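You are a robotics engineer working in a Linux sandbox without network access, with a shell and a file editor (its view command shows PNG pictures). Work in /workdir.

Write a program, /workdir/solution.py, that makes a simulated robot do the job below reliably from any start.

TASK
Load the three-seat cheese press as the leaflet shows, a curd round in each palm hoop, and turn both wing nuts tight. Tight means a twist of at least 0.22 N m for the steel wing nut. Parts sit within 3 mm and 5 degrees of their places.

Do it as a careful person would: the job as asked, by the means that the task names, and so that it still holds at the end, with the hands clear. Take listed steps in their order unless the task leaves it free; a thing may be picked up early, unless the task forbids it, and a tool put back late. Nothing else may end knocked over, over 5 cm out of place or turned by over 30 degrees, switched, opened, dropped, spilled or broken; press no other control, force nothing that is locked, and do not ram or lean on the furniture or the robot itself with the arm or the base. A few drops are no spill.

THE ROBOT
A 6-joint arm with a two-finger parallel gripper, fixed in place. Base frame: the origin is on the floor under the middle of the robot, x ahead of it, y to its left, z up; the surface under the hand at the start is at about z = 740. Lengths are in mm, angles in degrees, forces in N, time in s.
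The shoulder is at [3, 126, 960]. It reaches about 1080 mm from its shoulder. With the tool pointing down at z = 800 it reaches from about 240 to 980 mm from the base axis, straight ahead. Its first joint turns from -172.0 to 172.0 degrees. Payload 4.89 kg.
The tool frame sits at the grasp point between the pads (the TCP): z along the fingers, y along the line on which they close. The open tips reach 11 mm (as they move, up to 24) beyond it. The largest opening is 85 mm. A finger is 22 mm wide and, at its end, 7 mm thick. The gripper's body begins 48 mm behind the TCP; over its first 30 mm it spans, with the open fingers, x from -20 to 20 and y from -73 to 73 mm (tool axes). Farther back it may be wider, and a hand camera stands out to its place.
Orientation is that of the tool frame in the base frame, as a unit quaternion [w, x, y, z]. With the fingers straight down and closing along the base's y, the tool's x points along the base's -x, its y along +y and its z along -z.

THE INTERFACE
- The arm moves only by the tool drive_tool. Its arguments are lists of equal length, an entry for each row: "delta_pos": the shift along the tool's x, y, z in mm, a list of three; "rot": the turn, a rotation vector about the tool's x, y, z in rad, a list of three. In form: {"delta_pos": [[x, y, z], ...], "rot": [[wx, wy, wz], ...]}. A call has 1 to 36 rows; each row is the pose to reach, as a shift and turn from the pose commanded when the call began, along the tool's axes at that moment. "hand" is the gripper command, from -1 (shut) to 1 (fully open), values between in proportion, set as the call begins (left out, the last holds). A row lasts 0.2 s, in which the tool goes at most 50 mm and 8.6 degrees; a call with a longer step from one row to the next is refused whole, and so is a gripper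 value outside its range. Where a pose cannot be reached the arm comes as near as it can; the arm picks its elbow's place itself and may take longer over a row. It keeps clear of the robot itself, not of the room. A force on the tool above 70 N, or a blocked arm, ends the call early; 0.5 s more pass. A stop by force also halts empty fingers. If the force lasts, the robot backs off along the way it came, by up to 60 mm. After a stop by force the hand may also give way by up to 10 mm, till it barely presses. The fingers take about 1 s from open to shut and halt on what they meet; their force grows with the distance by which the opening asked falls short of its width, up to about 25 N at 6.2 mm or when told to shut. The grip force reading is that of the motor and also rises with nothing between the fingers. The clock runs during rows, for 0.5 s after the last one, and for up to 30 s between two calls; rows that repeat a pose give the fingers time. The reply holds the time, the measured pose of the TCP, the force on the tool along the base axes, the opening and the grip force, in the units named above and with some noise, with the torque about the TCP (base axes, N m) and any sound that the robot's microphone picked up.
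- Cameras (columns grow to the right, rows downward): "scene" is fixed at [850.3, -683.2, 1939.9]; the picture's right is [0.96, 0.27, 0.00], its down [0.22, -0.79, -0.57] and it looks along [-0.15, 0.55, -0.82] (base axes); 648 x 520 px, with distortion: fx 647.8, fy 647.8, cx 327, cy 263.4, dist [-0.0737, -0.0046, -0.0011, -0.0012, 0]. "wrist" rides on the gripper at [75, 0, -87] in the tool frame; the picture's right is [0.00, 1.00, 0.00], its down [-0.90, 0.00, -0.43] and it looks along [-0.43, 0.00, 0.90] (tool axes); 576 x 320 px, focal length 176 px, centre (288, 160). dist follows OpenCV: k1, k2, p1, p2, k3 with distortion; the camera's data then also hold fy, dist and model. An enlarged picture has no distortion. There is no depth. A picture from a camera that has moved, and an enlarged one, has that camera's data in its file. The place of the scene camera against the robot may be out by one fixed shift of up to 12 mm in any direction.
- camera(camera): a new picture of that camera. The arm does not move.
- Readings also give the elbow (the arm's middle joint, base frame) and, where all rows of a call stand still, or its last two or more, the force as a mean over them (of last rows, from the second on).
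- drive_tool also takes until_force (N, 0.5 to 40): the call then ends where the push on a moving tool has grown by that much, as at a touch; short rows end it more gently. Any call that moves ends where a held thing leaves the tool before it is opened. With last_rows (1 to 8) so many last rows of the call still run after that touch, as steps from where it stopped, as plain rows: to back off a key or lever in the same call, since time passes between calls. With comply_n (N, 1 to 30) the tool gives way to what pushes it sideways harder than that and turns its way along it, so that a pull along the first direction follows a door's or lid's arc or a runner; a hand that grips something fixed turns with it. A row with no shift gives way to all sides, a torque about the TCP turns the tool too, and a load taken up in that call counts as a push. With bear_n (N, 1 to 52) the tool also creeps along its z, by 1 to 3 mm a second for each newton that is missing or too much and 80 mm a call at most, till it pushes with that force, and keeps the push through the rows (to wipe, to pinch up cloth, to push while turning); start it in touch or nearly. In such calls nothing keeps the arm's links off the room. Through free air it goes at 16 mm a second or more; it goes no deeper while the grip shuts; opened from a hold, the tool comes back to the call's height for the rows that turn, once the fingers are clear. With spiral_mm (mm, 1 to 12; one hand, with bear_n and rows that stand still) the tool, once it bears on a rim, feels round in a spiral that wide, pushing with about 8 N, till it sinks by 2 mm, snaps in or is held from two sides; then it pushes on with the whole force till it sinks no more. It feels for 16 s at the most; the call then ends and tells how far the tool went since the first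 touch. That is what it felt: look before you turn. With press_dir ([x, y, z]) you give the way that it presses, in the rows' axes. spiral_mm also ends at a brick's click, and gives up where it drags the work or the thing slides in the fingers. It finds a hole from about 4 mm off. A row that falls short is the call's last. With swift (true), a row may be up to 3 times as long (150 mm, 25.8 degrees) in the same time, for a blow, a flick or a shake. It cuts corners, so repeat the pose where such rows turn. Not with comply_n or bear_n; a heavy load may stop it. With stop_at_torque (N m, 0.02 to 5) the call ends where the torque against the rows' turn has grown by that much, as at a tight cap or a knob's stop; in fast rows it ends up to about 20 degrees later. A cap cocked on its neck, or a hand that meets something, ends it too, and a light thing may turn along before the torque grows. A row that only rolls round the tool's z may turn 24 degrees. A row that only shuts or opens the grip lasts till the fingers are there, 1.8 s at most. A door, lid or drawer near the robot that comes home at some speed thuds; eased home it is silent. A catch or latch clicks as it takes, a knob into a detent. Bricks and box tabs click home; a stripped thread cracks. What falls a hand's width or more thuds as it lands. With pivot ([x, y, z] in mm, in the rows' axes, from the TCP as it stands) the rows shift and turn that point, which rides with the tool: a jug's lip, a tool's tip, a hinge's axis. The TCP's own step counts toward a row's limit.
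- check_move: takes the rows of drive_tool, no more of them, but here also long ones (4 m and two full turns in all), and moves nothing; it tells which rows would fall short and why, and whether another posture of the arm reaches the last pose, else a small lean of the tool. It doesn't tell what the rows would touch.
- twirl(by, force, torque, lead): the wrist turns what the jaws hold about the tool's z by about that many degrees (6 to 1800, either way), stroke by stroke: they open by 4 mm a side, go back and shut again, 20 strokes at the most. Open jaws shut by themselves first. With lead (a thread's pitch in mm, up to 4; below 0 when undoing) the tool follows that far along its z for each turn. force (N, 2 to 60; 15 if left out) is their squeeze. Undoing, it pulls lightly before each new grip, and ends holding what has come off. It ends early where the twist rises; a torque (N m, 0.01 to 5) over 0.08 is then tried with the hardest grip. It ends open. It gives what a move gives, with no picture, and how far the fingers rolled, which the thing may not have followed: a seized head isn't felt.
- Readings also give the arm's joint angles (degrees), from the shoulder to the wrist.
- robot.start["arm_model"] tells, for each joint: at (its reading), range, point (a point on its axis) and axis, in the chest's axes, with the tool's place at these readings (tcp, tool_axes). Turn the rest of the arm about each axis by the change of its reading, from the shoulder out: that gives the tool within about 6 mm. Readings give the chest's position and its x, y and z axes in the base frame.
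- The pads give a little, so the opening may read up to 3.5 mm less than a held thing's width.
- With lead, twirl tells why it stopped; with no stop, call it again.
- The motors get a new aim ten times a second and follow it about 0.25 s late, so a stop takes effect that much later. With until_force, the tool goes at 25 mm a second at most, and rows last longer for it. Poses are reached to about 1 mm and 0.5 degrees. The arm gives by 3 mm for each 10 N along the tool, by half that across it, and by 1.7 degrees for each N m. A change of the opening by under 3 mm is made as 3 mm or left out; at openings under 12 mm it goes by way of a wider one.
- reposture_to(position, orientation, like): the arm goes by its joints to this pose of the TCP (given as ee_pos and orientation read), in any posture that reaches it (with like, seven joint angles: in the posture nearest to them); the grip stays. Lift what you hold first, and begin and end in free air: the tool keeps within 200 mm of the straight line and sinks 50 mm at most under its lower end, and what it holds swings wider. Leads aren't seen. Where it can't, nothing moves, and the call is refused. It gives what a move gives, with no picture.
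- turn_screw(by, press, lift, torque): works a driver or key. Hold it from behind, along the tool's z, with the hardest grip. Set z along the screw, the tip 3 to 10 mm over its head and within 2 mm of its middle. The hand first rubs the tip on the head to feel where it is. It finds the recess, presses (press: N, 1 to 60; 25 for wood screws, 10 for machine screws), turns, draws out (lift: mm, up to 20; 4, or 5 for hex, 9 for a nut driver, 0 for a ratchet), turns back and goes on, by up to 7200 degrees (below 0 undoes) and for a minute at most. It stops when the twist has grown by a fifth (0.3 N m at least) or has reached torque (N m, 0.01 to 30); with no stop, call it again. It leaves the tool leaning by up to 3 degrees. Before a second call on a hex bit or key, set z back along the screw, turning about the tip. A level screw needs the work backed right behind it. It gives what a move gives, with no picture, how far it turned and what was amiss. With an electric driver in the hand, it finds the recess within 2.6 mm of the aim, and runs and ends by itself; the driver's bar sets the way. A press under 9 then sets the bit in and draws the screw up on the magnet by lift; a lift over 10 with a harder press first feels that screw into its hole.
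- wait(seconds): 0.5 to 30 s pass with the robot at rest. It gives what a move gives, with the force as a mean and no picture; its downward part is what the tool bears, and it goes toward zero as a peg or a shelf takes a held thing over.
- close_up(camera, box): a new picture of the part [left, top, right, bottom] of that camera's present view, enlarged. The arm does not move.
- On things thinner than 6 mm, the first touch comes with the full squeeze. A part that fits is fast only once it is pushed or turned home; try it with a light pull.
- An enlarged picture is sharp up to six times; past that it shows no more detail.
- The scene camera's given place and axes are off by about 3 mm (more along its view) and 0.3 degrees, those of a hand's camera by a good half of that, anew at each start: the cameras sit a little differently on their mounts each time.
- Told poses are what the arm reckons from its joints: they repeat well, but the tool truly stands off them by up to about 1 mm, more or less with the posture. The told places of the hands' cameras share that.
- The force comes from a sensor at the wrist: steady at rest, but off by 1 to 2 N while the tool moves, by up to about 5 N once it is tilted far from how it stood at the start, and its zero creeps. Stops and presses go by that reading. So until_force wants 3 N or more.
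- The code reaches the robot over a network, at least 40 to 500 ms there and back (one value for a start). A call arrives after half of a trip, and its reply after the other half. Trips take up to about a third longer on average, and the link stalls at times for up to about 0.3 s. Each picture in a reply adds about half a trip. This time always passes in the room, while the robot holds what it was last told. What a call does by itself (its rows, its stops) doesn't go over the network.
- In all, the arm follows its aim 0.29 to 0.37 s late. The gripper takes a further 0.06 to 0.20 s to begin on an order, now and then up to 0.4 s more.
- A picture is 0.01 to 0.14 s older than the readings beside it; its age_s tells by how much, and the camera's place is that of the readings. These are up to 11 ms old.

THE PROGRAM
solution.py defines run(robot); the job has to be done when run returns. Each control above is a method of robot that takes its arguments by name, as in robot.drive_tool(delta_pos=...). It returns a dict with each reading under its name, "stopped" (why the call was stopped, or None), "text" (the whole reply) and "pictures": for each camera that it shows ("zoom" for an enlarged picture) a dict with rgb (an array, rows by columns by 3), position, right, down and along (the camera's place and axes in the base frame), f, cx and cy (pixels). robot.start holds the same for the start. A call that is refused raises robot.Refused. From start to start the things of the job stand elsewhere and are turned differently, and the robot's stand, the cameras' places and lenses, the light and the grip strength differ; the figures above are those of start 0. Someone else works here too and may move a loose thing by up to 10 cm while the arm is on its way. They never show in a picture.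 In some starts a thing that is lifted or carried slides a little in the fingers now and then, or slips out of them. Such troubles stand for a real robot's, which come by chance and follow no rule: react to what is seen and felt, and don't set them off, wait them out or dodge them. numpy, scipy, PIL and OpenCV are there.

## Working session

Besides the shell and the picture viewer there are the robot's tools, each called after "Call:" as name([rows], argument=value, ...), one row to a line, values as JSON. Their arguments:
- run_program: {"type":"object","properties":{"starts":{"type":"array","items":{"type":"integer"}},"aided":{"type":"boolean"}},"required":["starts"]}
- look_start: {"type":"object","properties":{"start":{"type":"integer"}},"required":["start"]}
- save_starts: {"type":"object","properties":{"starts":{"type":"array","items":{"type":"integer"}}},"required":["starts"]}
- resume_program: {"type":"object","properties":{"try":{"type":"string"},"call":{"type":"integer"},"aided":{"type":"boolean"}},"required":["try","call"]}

Start 0 reads:
time_s: 0.0
ee_pos: [420.1, 309.9, 1020.4]
orientation: [-0.002, 0.001, 1.0, 0.0]
wrist_force: [0.0, 0.0, 0.0]
wrist_torque: [0.0, 0.0, 0.0]
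grip_width: 85.2
grip_force: 0.0
joint angles: [24.3, -2.2, 0.0, 110.4, 108.1, 89.9, 24.4]
elbow: [42.0, 0.0, 1385.0]
chest position: [-0.0, -0.1, 960.0]
chest axes: [[1.0, 0.0, 0.0], [0.0, 1.0, 0.0], [0.0, 0.0, 1.0]]
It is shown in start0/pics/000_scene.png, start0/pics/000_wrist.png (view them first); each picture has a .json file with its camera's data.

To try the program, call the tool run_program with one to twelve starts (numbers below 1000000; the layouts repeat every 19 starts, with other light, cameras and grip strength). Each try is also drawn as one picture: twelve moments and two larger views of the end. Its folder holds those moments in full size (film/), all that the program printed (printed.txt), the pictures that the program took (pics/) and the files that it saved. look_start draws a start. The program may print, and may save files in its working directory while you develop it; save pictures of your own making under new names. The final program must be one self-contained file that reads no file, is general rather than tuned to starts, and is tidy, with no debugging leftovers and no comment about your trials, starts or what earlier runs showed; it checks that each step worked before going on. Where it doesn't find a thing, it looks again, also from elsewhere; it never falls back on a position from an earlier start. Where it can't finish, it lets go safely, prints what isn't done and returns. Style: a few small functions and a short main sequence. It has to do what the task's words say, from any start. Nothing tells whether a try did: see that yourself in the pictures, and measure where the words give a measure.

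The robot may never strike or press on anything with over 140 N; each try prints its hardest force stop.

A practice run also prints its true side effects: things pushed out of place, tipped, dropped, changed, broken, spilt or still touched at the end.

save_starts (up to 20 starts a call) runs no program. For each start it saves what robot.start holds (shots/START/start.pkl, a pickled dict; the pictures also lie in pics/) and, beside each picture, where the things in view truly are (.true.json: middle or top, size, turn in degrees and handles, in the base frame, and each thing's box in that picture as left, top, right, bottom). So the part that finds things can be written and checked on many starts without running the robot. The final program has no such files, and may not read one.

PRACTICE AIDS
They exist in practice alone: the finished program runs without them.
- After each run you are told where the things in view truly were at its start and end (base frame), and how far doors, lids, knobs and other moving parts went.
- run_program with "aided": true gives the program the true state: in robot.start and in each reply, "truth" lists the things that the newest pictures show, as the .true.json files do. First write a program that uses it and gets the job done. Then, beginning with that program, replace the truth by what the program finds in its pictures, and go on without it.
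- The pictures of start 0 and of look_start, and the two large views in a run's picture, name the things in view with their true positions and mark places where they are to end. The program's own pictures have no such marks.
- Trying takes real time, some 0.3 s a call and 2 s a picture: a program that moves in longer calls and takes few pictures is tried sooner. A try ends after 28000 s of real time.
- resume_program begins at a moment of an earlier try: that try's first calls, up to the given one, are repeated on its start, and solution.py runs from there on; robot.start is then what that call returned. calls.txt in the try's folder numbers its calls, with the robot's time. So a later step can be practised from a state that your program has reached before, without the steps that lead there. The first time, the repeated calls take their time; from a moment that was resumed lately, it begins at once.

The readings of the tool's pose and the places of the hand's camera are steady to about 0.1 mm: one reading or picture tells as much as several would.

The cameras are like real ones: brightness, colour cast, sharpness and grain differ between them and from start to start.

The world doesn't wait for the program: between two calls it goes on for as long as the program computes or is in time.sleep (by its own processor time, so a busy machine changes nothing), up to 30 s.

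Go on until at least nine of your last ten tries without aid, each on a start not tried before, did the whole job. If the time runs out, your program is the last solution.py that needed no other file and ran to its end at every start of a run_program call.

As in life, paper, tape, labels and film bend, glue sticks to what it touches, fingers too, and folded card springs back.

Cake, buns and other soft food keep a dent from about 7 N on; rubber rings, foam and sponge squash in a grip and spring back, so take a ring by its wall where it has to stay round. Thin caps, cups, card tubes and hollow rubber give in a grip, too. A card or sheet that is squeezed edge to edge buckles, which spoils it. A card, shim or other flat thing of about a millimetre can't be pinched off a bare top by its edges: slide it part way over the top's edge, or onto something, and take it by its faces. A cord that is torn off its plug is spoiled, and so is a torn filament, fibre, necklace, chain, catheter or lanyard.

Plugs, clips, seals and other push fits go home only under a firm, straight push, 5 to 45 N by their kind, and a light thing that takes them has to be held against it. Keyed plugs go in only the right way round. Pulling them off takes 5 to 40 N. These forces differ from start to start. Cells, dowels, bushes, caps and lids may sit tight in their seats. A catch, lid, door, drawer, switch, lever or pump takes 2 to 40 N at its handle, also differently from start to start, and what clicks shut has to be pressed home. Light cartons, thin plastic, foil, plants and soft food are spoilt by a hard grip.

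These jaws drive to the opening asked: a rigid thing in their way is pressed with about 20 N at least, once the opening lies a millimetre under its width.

```bash
cd /workdir && ls -laR . | head -50 && cat start0/pics/*.json
```

```text
.:
total 16
drwxr-xr-x  4 agent agent 4096 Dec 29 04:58 .
drwxr-xr-x 22 root  root  4096 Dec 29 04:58 ..
drwxr-xr-x  2 agent agent 4096 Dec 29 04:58 pics
drwxr-xr-x  3 agent agent 4096 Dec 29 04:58 start0

./pics:
total 8
drwxr-xr-x 2 agent agent 4096 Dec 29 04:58 .
drwxr-xr-x 4 agent agent 4096 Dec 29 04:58 ..

./start0:
total 12
drwxr-xr-x 3 agent agent 4096 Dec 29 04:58 .
drwxr-xr-x 4 agent agent 4096 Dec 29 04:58 ..
drwxr-xr-x 2 agent agent 4096 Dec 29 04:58 pics

./start0/pics:
total 828
drwxr-xr-x 2 agent agent   4096 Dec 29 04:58 .
drwxr-xr-x 3 agent agent   4096 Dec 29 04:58 ..
-rw-r--r-- 1 agent agent    274 Jan  1  1970 000_scene.json
-rw-r--r-- 1 agent agent 545327 Jan  1  1970 000_scene.png
-rw-r--r-- 1 agent agent    193 Jan  1  1970 000_wrist.json
-rw-r--r-- 1 agent agent 279391 Jan  1  1970 000_wrist.png
{"position": [850.3, -683.2, 1939.9], "right": [0.9636, 0.2675, 0.0], "down": [0.22, -0.7925, -0.5688], "along": [-0.1522, 0.548, -0.8225], "f": 647.8, "cx": 327.0, "cy": 263.4, "fy": 647.8, "dist": [-0.0737, -0.0046, -0.0011, -0.0012, 0], "model": "radial", "age_s": 0.046}{"position": [344.6, 309.9, 1108.4], "right": [0.0009, 1.0, 0.0021], "down": [0.9035, -0.0017, 0.4285], "along": [0.4285, 0.0015, -0.9035], "f": 176.2, "cx": 288.0, "cy": 160.0, "age_s": 0.034}
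```

View /workdir/start0/pics/000_scene.png

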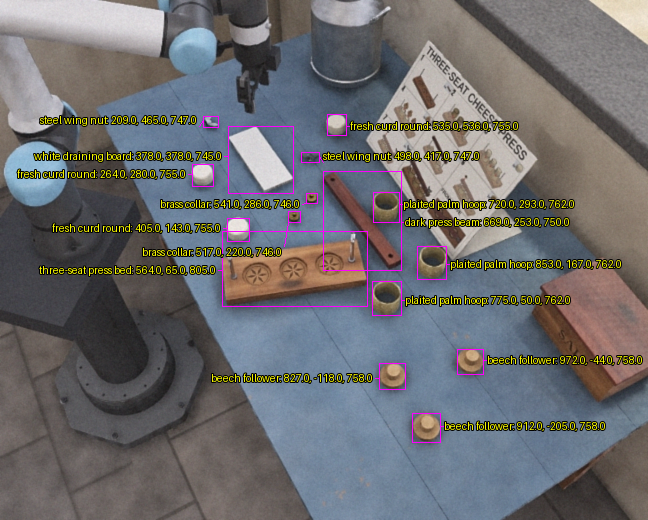

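View /workdir/start0/pics/000_wrist.png

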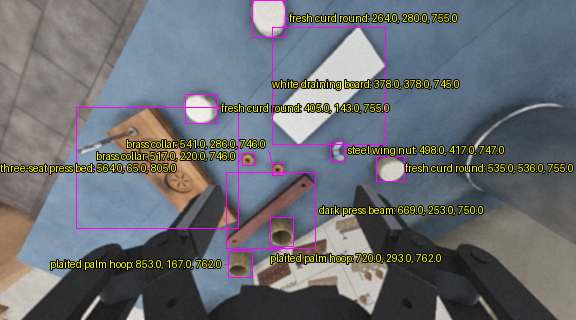

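Call:
save_starts(starts=[0,1,2,3,4,5,6,7,8,9,10,11,12,13,14,15,16,17,18])

```text
shots/0: start.pkl, pics/000_scene.true.json, pics/000_wrist.true.json
shots/1: start.pkl, pics/000_scene.true.json, pics/000_wrist.true.json
shots/2: start.pkl, pics/000_scene.true.json, pics/000_wrist.true.json
shots/3: start.pkl, pics/000_scene.true.json, pics/000_wrist.true.json
shots/4: start.pkl, pics/000_scene.true.json, pics/000_wrist.true.json
shots/5: start.pkl, pics/000_scene.true.json, pics/000_wrist.true.json
shots/6: start.pkl, pics/000_scene.true.json, pics/000_wrist.true.json
shots/7: start.pkl, pics/000_scene.true.json, pics/000_wrist.true.json
shots/8: start.pkl, pics/000_scene.true.json, pics/000_wrist.true.json
shots/9: start.pkl, pics/000_scene.true.json, pics/000_wrist.true.json
shots/10: start.pkl, pics/000_scene.true.json, pics/000_wrist.true.json
shots/11: start.pkl, pics/000_scene.true.json, pics/000_wrist.true.json
shots/12: start.pkl, pics/000_scene.true.json, pics/000_wrist.true.json
shots/13: start.pkl, pics/000_scene.true.json, pics/000_wrist.true.json
shots/14: start.pkl, pics/000_scene.true.json, pics/000_wrist.true.json
shots/15: start.pkl, pics/000_scene.true.json, pics/000_wrist.true.json
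shots/16: start.pkl, pics/000_scene.true.json, pics/000_wrist.true.json
shots/17: start.pkl, pics/000_scene.true.json, pics/000_wrist.true.json
shots/18: start.pkl, pics/000_scene.true.json, pics/000_wrist.true.json
```

```bash
cd /workdir && ls -R shots | head -30; cat shots/0/pics/*scene*.true.json; python3 -V; nproc; free -g; pip list 2>/dev/null
```

```text
shots:
0
1
10
11
12
13
14
15
16
17
18
2
3
4
5
6
7
8
9

shots/0:
pics
start.pkl

shots/0/pics:
000_scene.json
000_scene.png
000_scene.true.json
000_wrist.json
{"time_s": 0.0, "things": [{"name": "three-seat press bed", "centre": [564.0, 65.0, 805.0], "size": [304.0, 110.0, 130.0], "yaw": -155.0, "tilt": 0, "foot_top_z": [740.0, 869.0], "box": [222, 231, 367, 306]}, {"name": "plaited palm hoop", "centre": [720.0, 293.0, 762.0], "size": [59.0, 59.0, 44.0], "yaw": 138.0, "tilt": 0, "foot_top_z": [740.0, 784.0], "box": [373, 192, 399, 222]}, {"name": "fresh curd round", "centre": [264.0, 280.0, 755.0], "size": [50.0, 50.0, 30.0], "yaw": 142.0, "tilt": 0, "foot_top_z": [740.0, 770.0], "box": [192, 164, 213, 186]}, {"name": "beech follower", "centre": [912.0, -205.0, 758.0], "size": [51.0, 51.0, 36.0], "yaw": 68.0, "tilt": 0, "foot_top_z": [740.0, 776.0], "box": [412, 413, 440, 442]}, {"name": "plaited palm hoop", "centre": [853.0, 167.0, 762.0], "size": [59.0, 59.0, 44.0], "yaw": -34.0, "tilt": 0, "foot_top_z": [740.0, 784.0], "box": [417, 246, 446, 279]}, {"name": "fresh curd round", "centre": [535.0, 536.0, 755.0], "size": [50.0, 50.0, 30.0], "yaw": -145.0, "tilt": 0, "foot_top_z": [740.0, 770.0], "box": [327, 114, 346, 135]}, {"name": "beech follower", "centre": [827.0, -118.0, 758.0], "size": [51.0, 51.0, 36.0], "yaw": 99.0, "tilt": 0, "foot_top_z": [740.0, 776.0], "box": [379, 363, 405, 389]}, {"name": "plaited palm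 hoop", "centre": [775.0, 50.0, 762.0], "size": [59.0, 59.0, 44.0], "yaw": 120.0, "tilt": 0, "foot_top_z": [740.0, 784.0], "box": [372, 281, 401, 315]}, {"name": "fresh curd round", "centre": [405.0, 143.0, 755.0], "size": [50.0, 50.0, 30.0], "yaw": 108.0, "tilt": 0, "foot_top_z": [740.0, 770.0], "box": [227, 218, 249, 241]}, {"name": "beech follower", "centre": [972.0, -44.0, 758.0], "size": [51.0, 51.0, 36.0], "yaw": -36.0, "tilt": 0, "foot_top_z": [740.0, 776.0], "box": [457, 349, 483, 374]}, {"name": "dark press beam", "centre": [669.0, 253.0, 750.0], "size": [300.0, 32.0, 20.0], "yaw": -45.0, "tilt": 0, "foot_top_z": [740.0, 760.0], "box": [323, 171, 401, 270]}, {"name": "brass collar", "centre": [541.0, 286.0, 746.0], "size": [26.0, 26.0, 12.0], "yaw": -31.0, "tilt": 0, "foot_top_z": [740.0, 752.0], "box": [306, 193, 317, 203]}, {"name": "brass collar", "centre": [517.0, 220.0, 746.0], "size": [26.0, 26.0, 12.0], "yaw": 95.0, "tilt": 0, "foot_top_z": [740.0, 752.0], "box": [288, 211, 300, 222]}, {"name": "steel wing nut", "centre": [209.0, 465.0, 747.0], "size": [46.0, 20.0, 25.0], "yaw": 142.0, "tilt": 103, "foot_top_z": [735.0, 760.0], "box": [203, 116, 218, 127]}, {"name": "steel wing nut", "centre": [498.0, 417.0, 747.0], "size": [46.0, 20.0, 25.0], "yaw": -166.0, "tilt": 103, "foot_top_z": [735.0, 760.0], "box": [301, 152, 319, 162]}, {"name": "white draining board", "centre": [378.0, 378.0, 745.0], "size": [210.0, 80.0, 10.0], "yaw": -45.0, "tilt": 0, "foot_top_z": [740.0, 750.0], "box": [228, 126, 293, 193]}]}Python 3.13.15
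2
               total        used        free      shared  buff/cache   available
Mem:               3           0           3           0           0           3
Swap:              0           0           0
```

```bash
cd /workdir && ls shots/0/pics; python3 -c "
import pickle,numpy as np
d=pickle.load(open('shots/0/start.pkl','rb'))
for k,v in d.items():
    if k=='pictures':
        for c,p in v.items():
            print(c,{a:(b.shape if a=='rgb' else b) for a,b in p.items()})
    else: print(k,v)
import cv2,scipy,PIL
print(cv2.__version__,scipy.__version__,np.__version__,PIL.__version__)
"; python3 -m pip list 2>/dev/null; which gcc g++ cc; python3 -c "import torch" ; python3 -c "import sklearn"; python3 -c "import matplotlib"
```

```text
000_scene.json
000_scene.png
000_scene.true.json
000_wrist.json
000_wrist.png
000_wrist.true.json
stopped None
text time_s: 0.0
ee_pos: [420.1, 309.9, 1020.4]
orientation: [-0.002, 0.001, 1.0, 0.0]
wrist_force: [0.0, 0.0, 0.0]
wrist_torque: [0.0, 0.0, 0.0]
grip_width: 85.2
grip_force: 0.0
joint angles: [24.3, -2.2, 0.0, 110.4, 108.1, 89.9, 24.4]
elbow: [42.0, 0.0, 1385.0]
chest position: [-0.0, -0.1, 960.0]
chest axes: [[1.0, 0.0, 0.0], [0.0, 1.0, 0.0], [0.0, 0.0, 1.0]]
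time_s 0.0
ee_pos [420.1, 309.9, 1020.4]
orientation [-0.002, 0.001, 1.0, 0.0]
wrist_force [0.0, 0.0, 0.0]
wrist_torque [0.0, 0.0, 0.0]
grip_width 85.2
grip_force 0.0
joint angles [24.3, -2.2, 0.0, 110.4, 108.1, 89.9, 24.4]
elbow [42.0, 0.0, 1385.0]
chest position [-0.0, -0.1, 960.0]
chest axes [[1.0, 0.0, 0.0], [0.0, 1.0, 0.0], [0.0, 0.0, 1.0]]
scene {'position': array([ 850.3, -683.2, 1939.9]), 'right': array([0.9636, 0.2675, 0.    ]), 'down': array([ 0.22  , -0.7925, -0.5688]), 'along': array([-0.1522,  0.548 , -0.8225]), 'f': 647.8, 'cx': 327.0, 'cy': 263.4, 'fy': 647.8, 'dist': array([-0.0737, -0.0046, -0.0011, -0.0012,  0.    ]), 'model': 'radial', 'age_s': 0.046, 'rgb': (520, 648, 3)}
wrist {'position': array([ 344.6,  309.9, 1108.4]), 'right': array([9.0e-04, 1.0e+00, 2.1e-03]), 'down': array([ 0.9035, -0.0017,  0.4285]), 'along': array([ 0.4285,  0.0015, -0.9035]), 'f': 176.2, 'cx': 288.0, 'cy': 160.0, 'age_s': 0.034, 'rgb': (320, 576, 3)}
arm_model {'at': [24.3, -2.21, 0.0, 110.38, 108.05, 89.9, 24.38], 'range': [[-170.0, 170.0], [-95.0, 112.0], [0.0, 0.0], [2.0, 164.0], [-66.0, 273.0], [-170.0, 170.0], [-175.0, 175.0]], 'point': [[60.0, 0.0, 0.0], [3.2, 125.8, 0.0], [3.2, 125.8, 0.0], [42.2, -0.4, 424.7], [381.6, 152.9, 302.4], [329.4, 268.7, 302.4], [420.3, 309.9, 202.2]], 'axis': [[0.0, 0.0, 1.0], [-0.4116, 0.9114, 0.0], [0.0, 0.0, 0.0], [-0.4116, 0.9114, 0.0], [0.4116, -0.9114, 0.0], [-0.9114, -0.4116, 0.0021], [-0.0027, 0.0008, -1.0]], 'slides': [False, False, False, False, False, False, False], 'tcp': [419.9, 310.0, 60.2], 'tool_axes': [[-1.0, 0.0014, 0.0027], [0.0014, 1.0, 0.0008], [-0.0027, 0.0008, -1.0]]}
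4.12.0 1.16.1 2.3.5 12.3.0which: no gcc in (/usr/local/sbin:/usr/local/bin:/usr/sbin:/usr/bin:/sbin:/bin)
which: no g++ in (/usr/local/sbin:/usr/local/bin:/usr/sbin:/usr/bin:/sbin:/bin)
which: no cc in (/usr/local/sbin:/usr/local/bin:/usr/sbin:/usr/bin:/sbin:/bin)
Traceback (most recent call last):
  File "<string>", line 1, in <module>
    import torch
ModuleNotFoundError: No module named 'torch'
Traceback (most recent call last):
  File "<string>", line 1, in <module>
    import sklearn
ModuleNotFoundError: No module named 'sklearn'
Traceback (most recent call last):
  File "<string>", line 1, in <module>
    import matplotlib
ModuleNotFoundError: No module named 'matplotlib'
```

```bash
cd /workdir && mkdir -p tmp && python3 -c "
import pickle,numpy as np,cv2
ims=[pickle.load(open(f'shots/{i}/start.pkl','rb'))['pictures']['scene']['rgb'] for i in range(19)]
for k in range(0,19,6):
    s=ims[k:k+6]
    while len(s)<6: s.append(np.zeros_like(ims[0]))
    s=[cv2.putText(np.ascontiguousarray(x).copy(),str(k+i),(10,30),0,1,(255,255,0),2) for i,x in enumerate(s)]
    cv2.imwrite(f'tmp/m{k}.png',np.vstack([np.hstack(s[:3]),np.hstack(s[3:])])[:,:,::-1])
"
```

```text
(no output)
```

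View /workdir/tmp/m0.png

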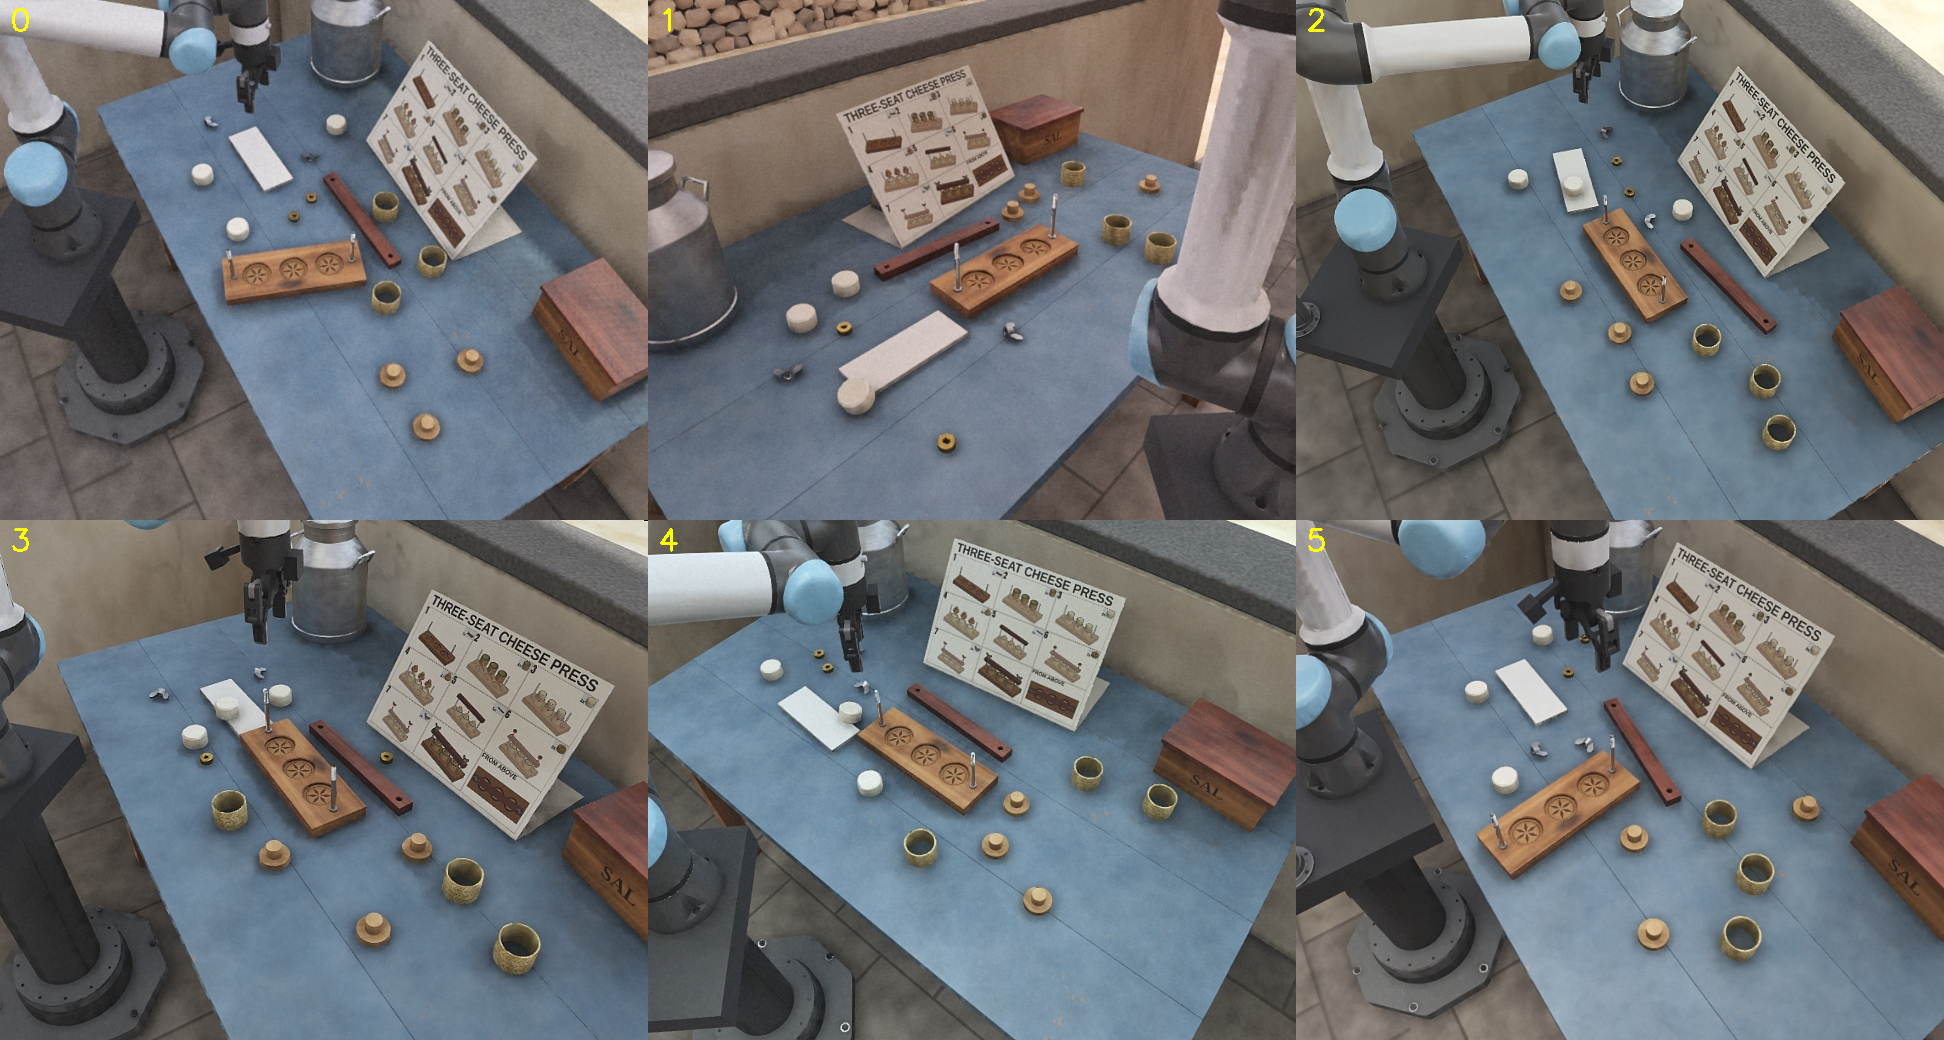

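View /workdir/tmp/m6.png

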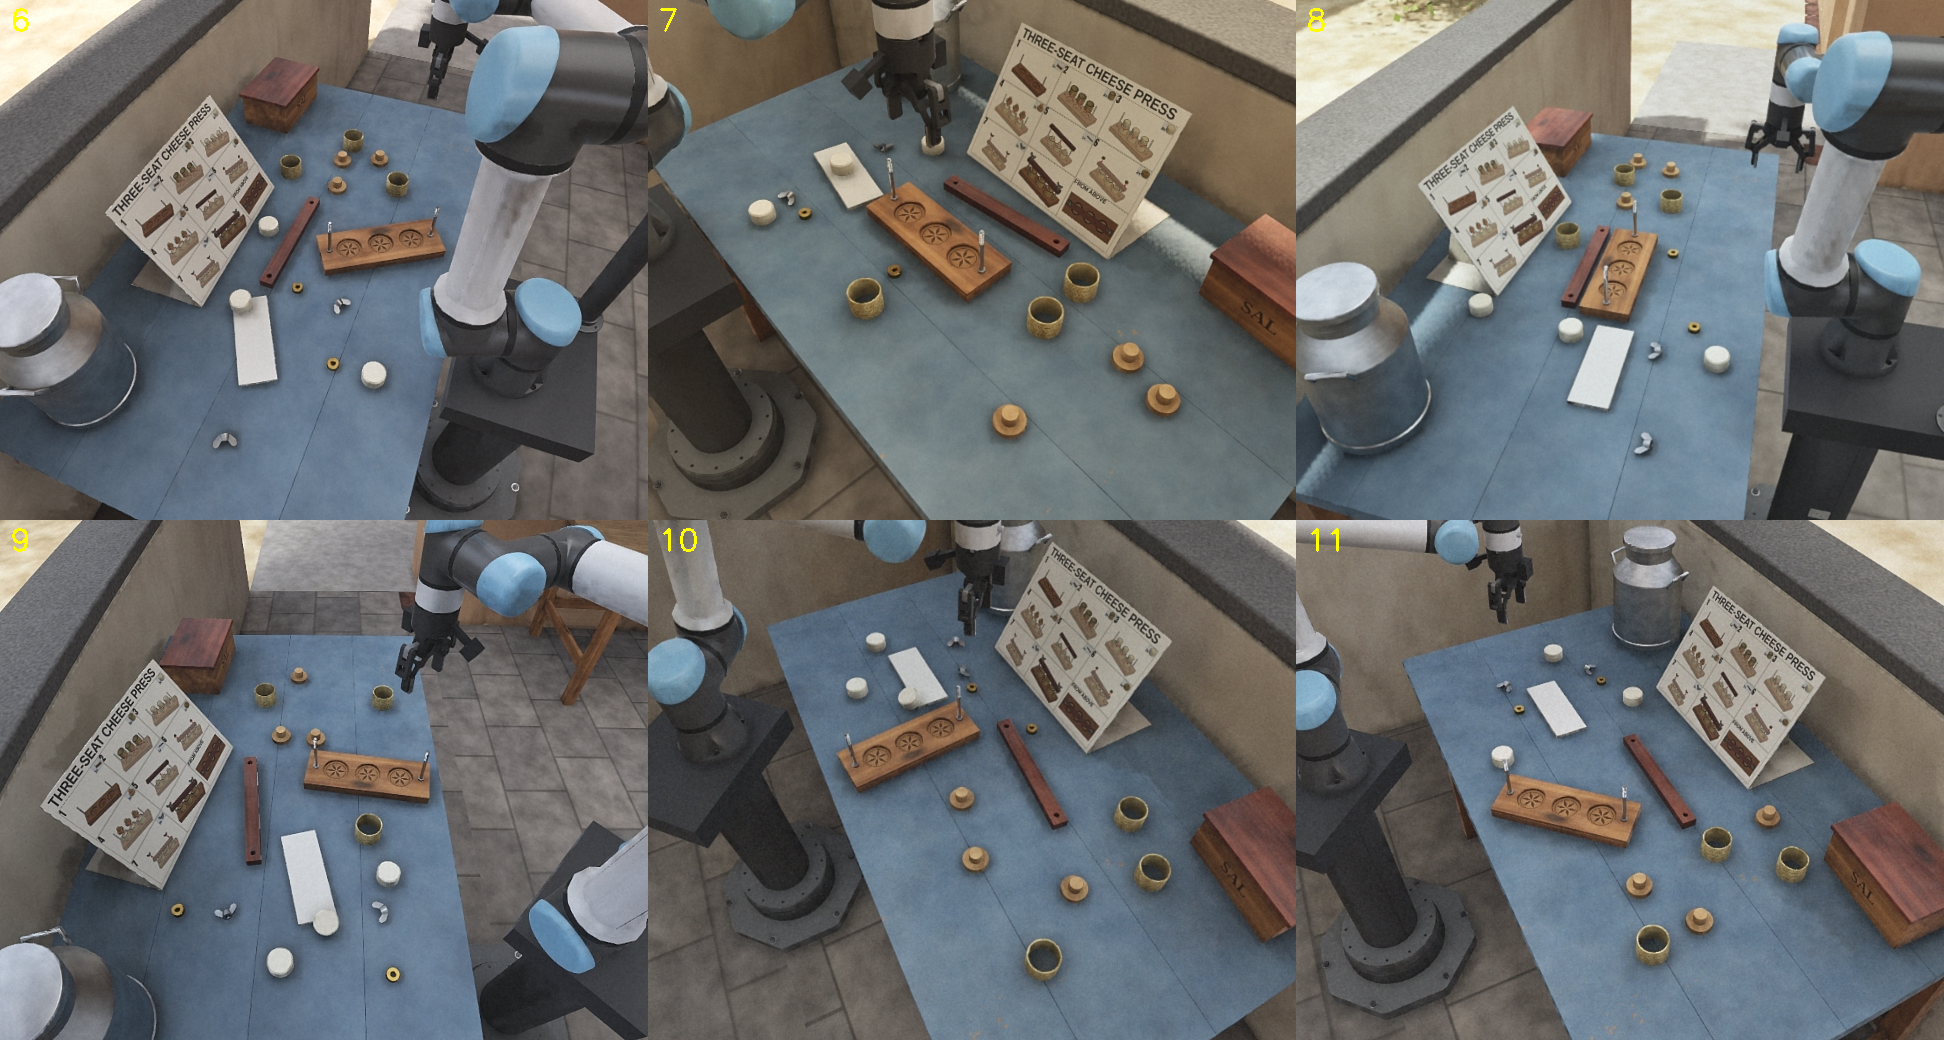

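View /workdir/tmp/m12.png

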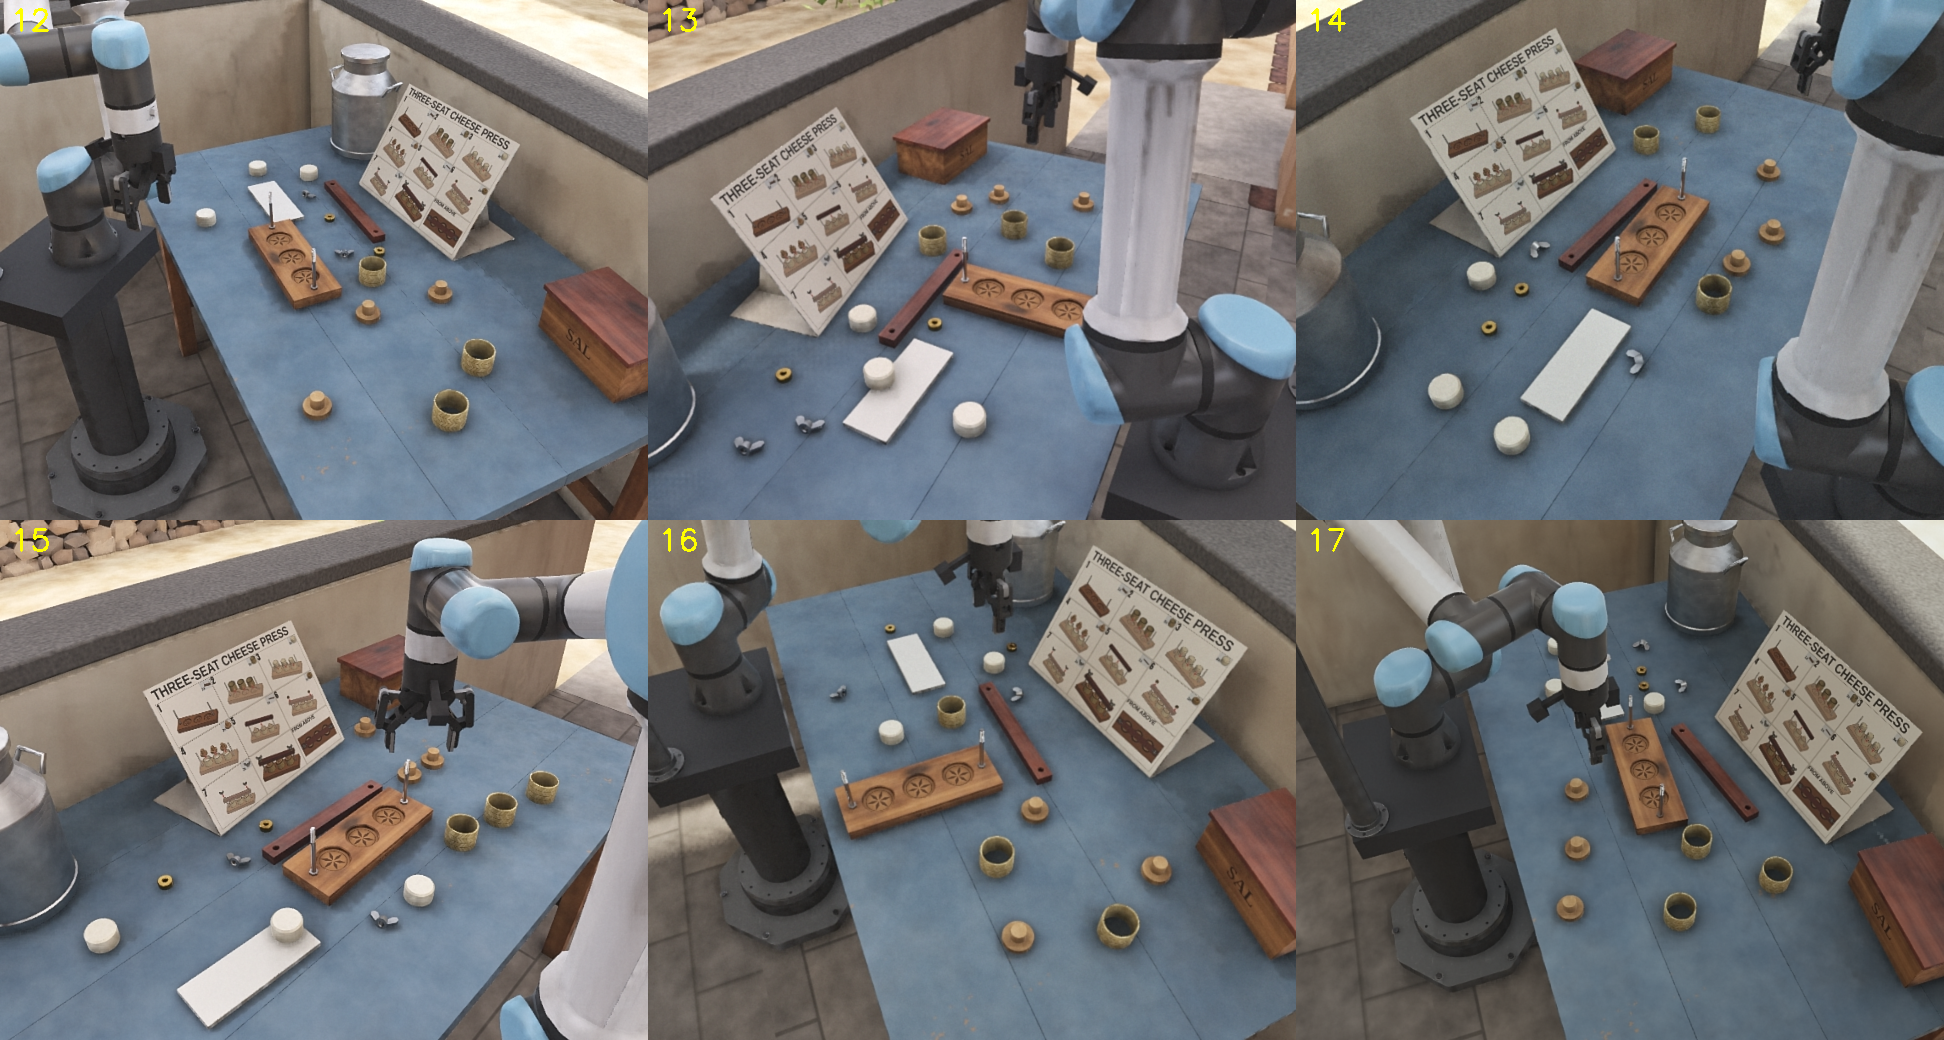

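```bash
cd /workdir && python3 -c "
import json,pickle
for i in range(19):
    d=pickle.load(open(f'shots/{i}/start.pkl','rb'))
    print('==',i,d['ee_pos'],d['orientation'],d['joint angles'],d['chest position'],d['pictures']['scene']['position'],d['pictures']['scene']['f'],d['pictures']['wrist']['f'])
    t=json.load(open(f'shots/{i}/pics/000_scene.true.json'))['things']
    s={}
    for x in t: s.setdefault(x['name'].split()[-1],[]).append(tuple(int(v) for v in x['centre'])+((int(x['yaw']),) if x['name'].split()[-1] in('bed','beam','nut','board') else ())+((x['tilt'],) if x['tilt'] else ()))
    print('  ',s)
"
```

```text
== 0 [420.1, 309.9, 1020.4] [-0.002, 0.001, 1.0, 0.0] [24.3, -2.2, 0.0, 110.4, 108.1, 89.9, 24.4] [-0.0, -0.1, 960.0] [ 850.3 -683.2 1939.9] 647.8 176.2
   {'bed': [(564, 65, 805, -155)], 'hoop': [(720, 293, 762), (853, 167, 762), (775, 50, 762)], 'round': [(264, 280, 755), (535, 536, 755), (405, 143, 755)], 'follower': [(912, -205, 758), (827, -118, 758), (972, -44, 758)], 'beam': [(669, 253, 750, -45)], 'collar': [(541, 286, 746), (517, 220, 746)], 'nut': [(209, 465, 747, 142, 103), (498, 417, 747, -166, 103)], 'board': [(378, 378, 745, -45)]}
== 1 [531.7, -144.2, 1056.8] [0.0, 0.0, 1.0, -0.001] [-32.8, -1.1, 0.0, 103.8, 102.8, 90.0, -32.7] [-0.2, 0.1, 959.9] [-305.1  378.9 1399.4] 551.3 176.2
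   {'bed': [(568, 294, 805, -49)], 'hoop': [(688, 51, 762), (956, 100, 762), (615, -23, 762)], 'round': [(428, 668, 755), (243, 544, 761, 18), (525, 606, 755)], 'follower': [(909, -88, 758), (785, 267, 758), (870, 220, 758)], 'beam': [(651, 430, 750, 127)], 'collar': [(407, 591, 746), (167, 409, 746)], 'nut': [(306, 665, 747, 103, 103), (391, 300, 747, 18, 103)]}
== 2 [409.1, 425.4, 1075.1] [0.0, 0.001, 1.0, 0.0] [36.5, 6.4, 0.0, 93.2, 99.5, 90.0, 36.6] [0.0, -0.1, 960.2] [ 788.9 -635.4 2021. ] 647.8 176.2
   {'bed': [(570, 205, 805, -44)], 'hoop': [(780, 47, 762), (965, -118, 762), (919, -15, 762)], 'round': [(211, 379, 755), (362, 386, 765), (647, 396, 755)], 'follower': [(451, 94, 758), (591, 19, 758), (670, -84, 758)], 'beam': [(795, 211, 750, 143)], 'collar': [(501, 421, 746), (438, 518, 746)], 'nut': [(574, 345, 747, 94, 103), (379, 615, 747, 82, 103)], 'board': [(351, 426, 745, -60)]}
== 3 [555.0, 192.9, 1055.2] [-0.001, 0.0, 1.0, 0.0] [6.7, 4.3, 0.0, 98.4, 102.6, 90.0, 6.7] [-0.1, -0.1, 960.0] [ 872.8 -638.3 1507.2] 606.5 176.2
   {'bed': [(597, 182, 805, -45)], 'hoop': [(511, 47, 762), (925, -6, 762), (1013, -111, 762)], 'round': [(481, 422, 755), (359, 234, 755), (391, 333, 765)], 'follower': [(844, 54, 758), (806, -123, 758), (618, -23, 758)], 'beam': [(697, 242, 750, -41)], 'collar': [(404, 185, 746), (748, 280, 746)], 'nut': [(400, 511, 747, 102, 103), (211, 367, 747, 3, 103)], 'board': [(394, 368, 745, -43)]}
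== 4 [399.1, 336.5, 1019.5] [-0.001, -0.001, 1.0, -0.001] [28.4, -1.8, 0.0, 110.0, 108.1, 90.0, 28.4] [-0.1, -0.1, 959.9] [ 519.1 -460.9 1661.2] 555.2 176.2
   {'bed': [(502, 292, 805, -46)], 'hoop': [(830, 208, 762), (959, 121, 762), (480, 69, 762)], 'round': [(340, 438, 761, 19), (141, 614, 755), (384, 237, 755)], 'follower': [(681, -55, 758), (675, 157, 758), (621, 66, 758)], 'beam': [(578, 397, 750, -50)], 'collar': [(277, 613, 746), (252, 670, 746)], 'nut': [(365, 534, 747, -47, 103), (343, 669, 747, 172, 103)], 'board': [(264, 447, 745, -50)]}
== 5 [472.2, -250.8, 1067.9] [0.0, -0.001, 1.0, 0.001] [-47.5, -2.8, 0.0, 103.8, 100.8, 89.9, -47.6] [0.2, 0.1, 960.0] [ 144.3 -837.2 1583.2] 531.9 176.2
   {'bed': [(376, -288, 805, -172)], 'hoop': [(587, -595, 762), (609, -472, 762), (489, -670, 762)], 'round': [(603, 206, 755), (320, -164, 755), (377, 103, 755)], 'follower': [(458, -413, 758), (772, -542, 758), (381, -582, 758)], 'beam': [(593, -237, 750, -99)], 'collar': [(589, 54, 746), (690, 145, 746)], 'nut': [(414, -122, 747, 90, 103), (505, -164, 747, -74, 103)], 'leaflet': [(831, -187, 873)]}
== 6 [357.4, -462.2, 1086.3] [0.0, 0.0, 1.0, -0.001] [-71.4, 6.0, 0.0, 92.0, 98.1, 90.0, -71.3] [0.0, -0.0, 959.9] [ 282.5  488.  1644.8] 461.2 176.2
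   {'bed': [(393, -240, 805, -149)], 'hoop': [(712, -429, 762), (407, -464, 762), (580, -603, 762)], 'round': [(312, 95, 755), (643, 31, 765), (682, -204, 755)], 'follower': [(587, -520, 758), (485, -563, 758), (565, -411, 758)], 'beam': [(610, -189, 750, -92)], 'collar': [(399, 96, 746), (542, -58, 746)], 'nut': [(541, 319, 747, -153, 103), (431, -47, 747, -117, 103)]}
== 7 [456.3, -374.9, 1066.2] [0.0, 0.0, 1.0, 0.0] [-57.6, 5.9, 0.0, 95.0, 101.0, 90.0, -57.6] [0.1, 0.0, 960.0] [  53.7 -981.2 1572.9] 588.7 176.2
   {'bed': [(514, -328, 805, -89)], 'hoop': [(325, -369, 762), (636, -592, 762), (532, -604, 762)], 'round': [(493, -30, 765), (691, -95, 755), (293, -42, 755)], 'follower': [(361, -699, 758), (565, -832, 758), (583, -746, 758)], 'beam': [(660, -363, 750, -82)], 'collar': [(407, -340, 746), (360, -94, 746)], 'nut': [(357, -28, 747, -82, 103), (608, -16, 747, 135, 103)], 'leaflet': [(829, -370, 873)]}
== 8 [385.4, 204.4, 1000.2] [0.0, 0.0, 1.0, 0.0] [11.7, -15.1, 0.0, 124.1, 109.1, 90.0, 11.7] [0.0, 0.0, 960.0] [-838.5  244.1 1642.6] 604.7 176.2
   {'bed': [(235, 518, 805, 0)], 'hoop': [(556, 459, 762), (333, 681, 762), (663, 617, 762)], 'round': [(20, 572, 755), (12, 267, 755), (46, 788, 755)], 'follower': [(539, 581, 758), (768, 600, 758), (738, 493, 758)], 'beam': [(250, 605, 750, 0)], 'collar': [(98, 324, 746), (344, 414, 746)], 'nut': [(-212, 363, 747, 173, 103), (12, 391, 747, -175, 103)]}
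== 9 [557.4, -9.6, 1089.0] [0.001, 0.0, 1.0, 0.0] [-16.7, -1.3, 0.0, 99.2, 97.9, 90.0, -16.7] [-0.2, 0.0, 960.0] [ 215.2  577.7 1614.4] 437.1 176.2
   {'bed': [(629, 30, 805, 37)], 'hoop': [(520, 147, 762), (1034, 25, 762), (790, -209, 762)], 'round': [(433, 365, 762, 20), (417, 195, 755), (439, 480, 755)], 'follower': [(888, 91, 758), (1040, -110, 758), (816, 32, 758)], 'beam': [(761, 293, 750, -37)], 'collar': [(666, 564, 746), (275, 342, 746)], 'nut': [(594, 493, 747, 69, 103), (374, 265, 747, 156, 103)]}
== 10 [578.2, 267.2, 1049.4] [-0.001, 0.001, 1.0, 0.0] [14.0, 11.5, 0.0, 91.0, 102.5, 90.0, 14.1] [0.1, -0.2, 960.0] [ 828.2 -501.4 1626.6] 507.3 176.2
   {'bed': [(456, 153, 805, -130)], 'hoop': [(957, 122, 762), (859, -220, 762), (1016, 4, 762)], 'round': [(259, 282, 755), (401, 284, 762, 21), (227, 458, 755)], 'follower': [(687, -69, 758), (615, 56, 758), (882, -69, 758)], 'beam': [(730, 174, 750, -50)], 'collar': [(702, 296, 746), (526, 381, 746)], 'nut': [(428, 533, 747, 21, 103), (486, 433, 747, 125, 103)], 'leaflet': [(751, 479, 873)]}
== 11 [347.4, 374.6, 1043.6] [0.0, 0.0, 1.0, 0.0] [36.0, -3.6, 0.0, 108.2, 104.5, 90.0, 36.0] [-0.0, 0.1, 960.1] [ 986.1 -754.4 1797.6] 647.8 176.2
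   {'bed': [(574, 90, 805, -179)], 'hoop': [(902, 94, 762), (845, -169, 762), (1059, 92, 762)], 'round': [(590, 509, 755), (320, 624, 755), (370, 198, 755)], 'follower': [(991, 212, 758), (781, -44, 758), (912, -86, 758)], 'beam': [(732, 250, 750, -47)], 'collar': [(329, 376, 746), (486, 557, 746)], 'nut': [(438, 596, 747, 88, 103), (253, 451, 747, -15, 103)], 'board': [(414, 414, 745, -45)]}
== 12 [394.4, -179.0, 1069.8] [0.0, 0.0, 1.0, -0.001] [-48.8, -18.3, 0.0, 115.9, 97.6, 90.1, -48.8] [0.0, 0.1, 960.0] [ 977.8 -934.1 1617.8] 647.8 176.2
   {'bed': [(493, 169, 805, 134)], 'hoop': [(681, 182, 762), (923, -160, 762), (947, -13, 762)], 'round': [(228, 557, 755), (376, 581, 755), (216, 269, 755)], 'follower': [(699, -217, 758), (837, 172, 758), (710, 56, 758)], 'beam': [(552, 440, 750, -47)], 'collar': [(669, 282, 746), (507, 386, 746)], 'nut': [(592, 252, 747, -161, 103), (411, 480, 747, 151, 103)]}
== 13 [476.7, -414.8, 1020.0] [-0.001, -0.001, 1.0, 0.001] [-58.0, 13.2, 0.0, 93.3, 106.4, 90.1, -58.1] [-0.1, -0.0, 959.8] [ 128.6  575.4 1452.5] 574.5 176.2
   {'bed': [(414, -222, 805, 2)], 'hoop': [(542, -460, 762), (412, -399, 762), (676, -321, 762)], 'round': [(389, 72, 755), (670, -48, 755), (559, 61, 765)], 'follower': [(434, -642, 758), (636, -585, 758), (696, -498, 758)], 'beam': [(602, -170, 750, -89)], 'collar': [(712, 123, 746), (547, -101, 746)], 'nut': [(666, 258, 747, 17, 103), (610, 184, 747, 13, 103)]}
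== 14 [609.2, -133.3, 1072.2] [0.0, 0.0, 1.0, -0.001] [-27.3, 8.5, 0.0, 91.2, 99.7, 90.1, -27.3] [0.0, -0.0, 960.0] [-133.2  406.1 1533.6] 578.1 176.2
   {'bed': [(647, 148, 805, -45)], 'hoop': [(480, 84, 762), (972, 63, 762), (1020, -110, 762)], 'round': [(639, 478, 755), (405, 556, 755), (304, 465, 755)], 'follower': [(550, 9, 758), (799, -172, 758), (612, -93, 758)], 'beam': [(726, 209, 750, -49)], 'collar': [(593, 411, 746), (519, 477, 746)], 'nut': [(690, 365, 747, -52, 103), (389, 253, 747, 174, 103)]}
== 15 [515.5, 219.8, 994.9] [0.001, 0.001, 1.0, 0.001] [10.4, 3.3, 0.0, 108.9, 112.2, 89.9, 10.4] [-0.0, -0.1, 959.9] [-224.9  384.3 1469.5] 571.3 176.2
   {'bed': [(558, 299, 805, -44)], 'hoop': [(701, -89, 762), (567, 112, 762), (631, 20, 762)], 'round': [(355, 432, 765), (348, 721, 755), (431, 213, 755)], 'follower': [(773, 179, 758), (827, 120, 758), (965, 260, 758)], 'beam': [(628, 363, 750, -46)], 'collar': [(469, 646, 746), (615, 480, 746)], 'nut': [(523, 527, 747, 69, 103), (378, 278, 747, 65, 103)], 'board': [(294, 484, 745, -48)]}
== 16 [571.0, -236.6, 1005.2] [0.0, -0.001, 1.0, -0.001] [-38.6, 10.5, 0.0, 99.0, 109.5, 90.1, -38.7] [0.1, -0.0, 959.9] [  228.2 -1015.8  1570.5] 542.0 176.2
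   {'bed': [(368, -383, 805, 0)], 'hoop': [(499, -211, 762), (443, -581, 762), (571, -775, 762)], 'round': [(363, -214, 755), (594, 95, 755), (656, -84, 755)], 'follower': [(554, -509, 758), (418, -724, 758), (695, -707, 758)], 'beam': [(605, -300, 750, -90)], 'collar': [(726, -36, 746), (469, 153, 746)], 'nut': [(663, -199, 747, -122, 103), (291, -37, 747, -146, 103)], 'leaflet': [(867, -298, 873)]}
== 17 [353.0, -308.5, 1024.1] [0.001, 0.0, 1.0, 0.0] [-64.9, -9.7, 0.0, 116.5, 106.8, 90.0, -64.9] [-0.1, -0.1, 960.1] [  157.4 -1056.5  1853.7] 647.8 176.2
   {'bed': [(503, -201, 805, -96)], 'hoop': [(539, -413, 762), (655, -537, 762), (447, -549, 762)], 'round': [(387, 128, 755), (603, 0, 755), (437, 291, 755)], 'follower': [(307, -341, 758), (256, -468, 758), (349, -195, 758)], 'beam': [(653, -239, 750, 100)], 'collar': [(603, 73, 746), (618, 130, 746)], 'nut': [(694, 45, 747, -98, 103), (653, 226, 747, -39, 103)]}
== 18 [254.0, 439.2, 1082.1] [0.001, -0.001, 1.0, 0.0] [50.0, -3.6, 0.0, 102.4, 98.9, 90.0, 49.9] [-0.1, 0.0, 960.2] [-507.2   69.8 1418. ] 571.8 176.2
   {'bed': [(250, 437, 805, 19)], 'hoop': [(348, 697, 762), (598, 650, 762), (564, 343, 762)], 'round': [(-6, 324, 755), (2, 579, 755), (-228, 671, 755)], 'follower': [(520, 517, 758), (498, 642, 758), (614, 524, 758)], 'beam': [(224, 602, 750, 1)], 'collar': [(-244, 473, 746), (57, 695, 746)], 'nut': [(-96, 296, 747, -22, 103), (-109, 617, 747, 12, 103)]}
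```

```bash
cd /workdir && cat > solution.py <<'EOF'
import numpy as np, cv2
def run(robot):
    r = robot.close_up(camera="scene", box=[310, 20, 630, 330])
    print(r["text"]); print({k:(v.shape if k=='rgb' else v) for k,v in r["pictures"]["zoom"].items()})
    for b in ([350,20,460,130],[430,50,540,160],[320,90,430,200],[390,110,500,220],[430,110,540,220],[400,160,510,270], [350,130,460,240]):
        r = robot.close_up(camera="scene", box=b)
    for b in ([220,130,370,300],[100,180,160,230],[215,125,265,165]):
        r = robot.close_up(camera="scene", box=b)
    print(r["text"]); print({k:(v.shape if k=='rgb' else v) for k,v in r["pictures"]["zoom"].items()})
    r = robot.close_up(camera="wrist", box=[200,80,376,240])
    print(r["text"]); print({k:(v.shape if k=='rgb' else v) for k,v in r["pictures"]["zoom"].items()})
    print(r.keys())
    print(r.get('truth'))
EOF
```

```text
(no output)
```

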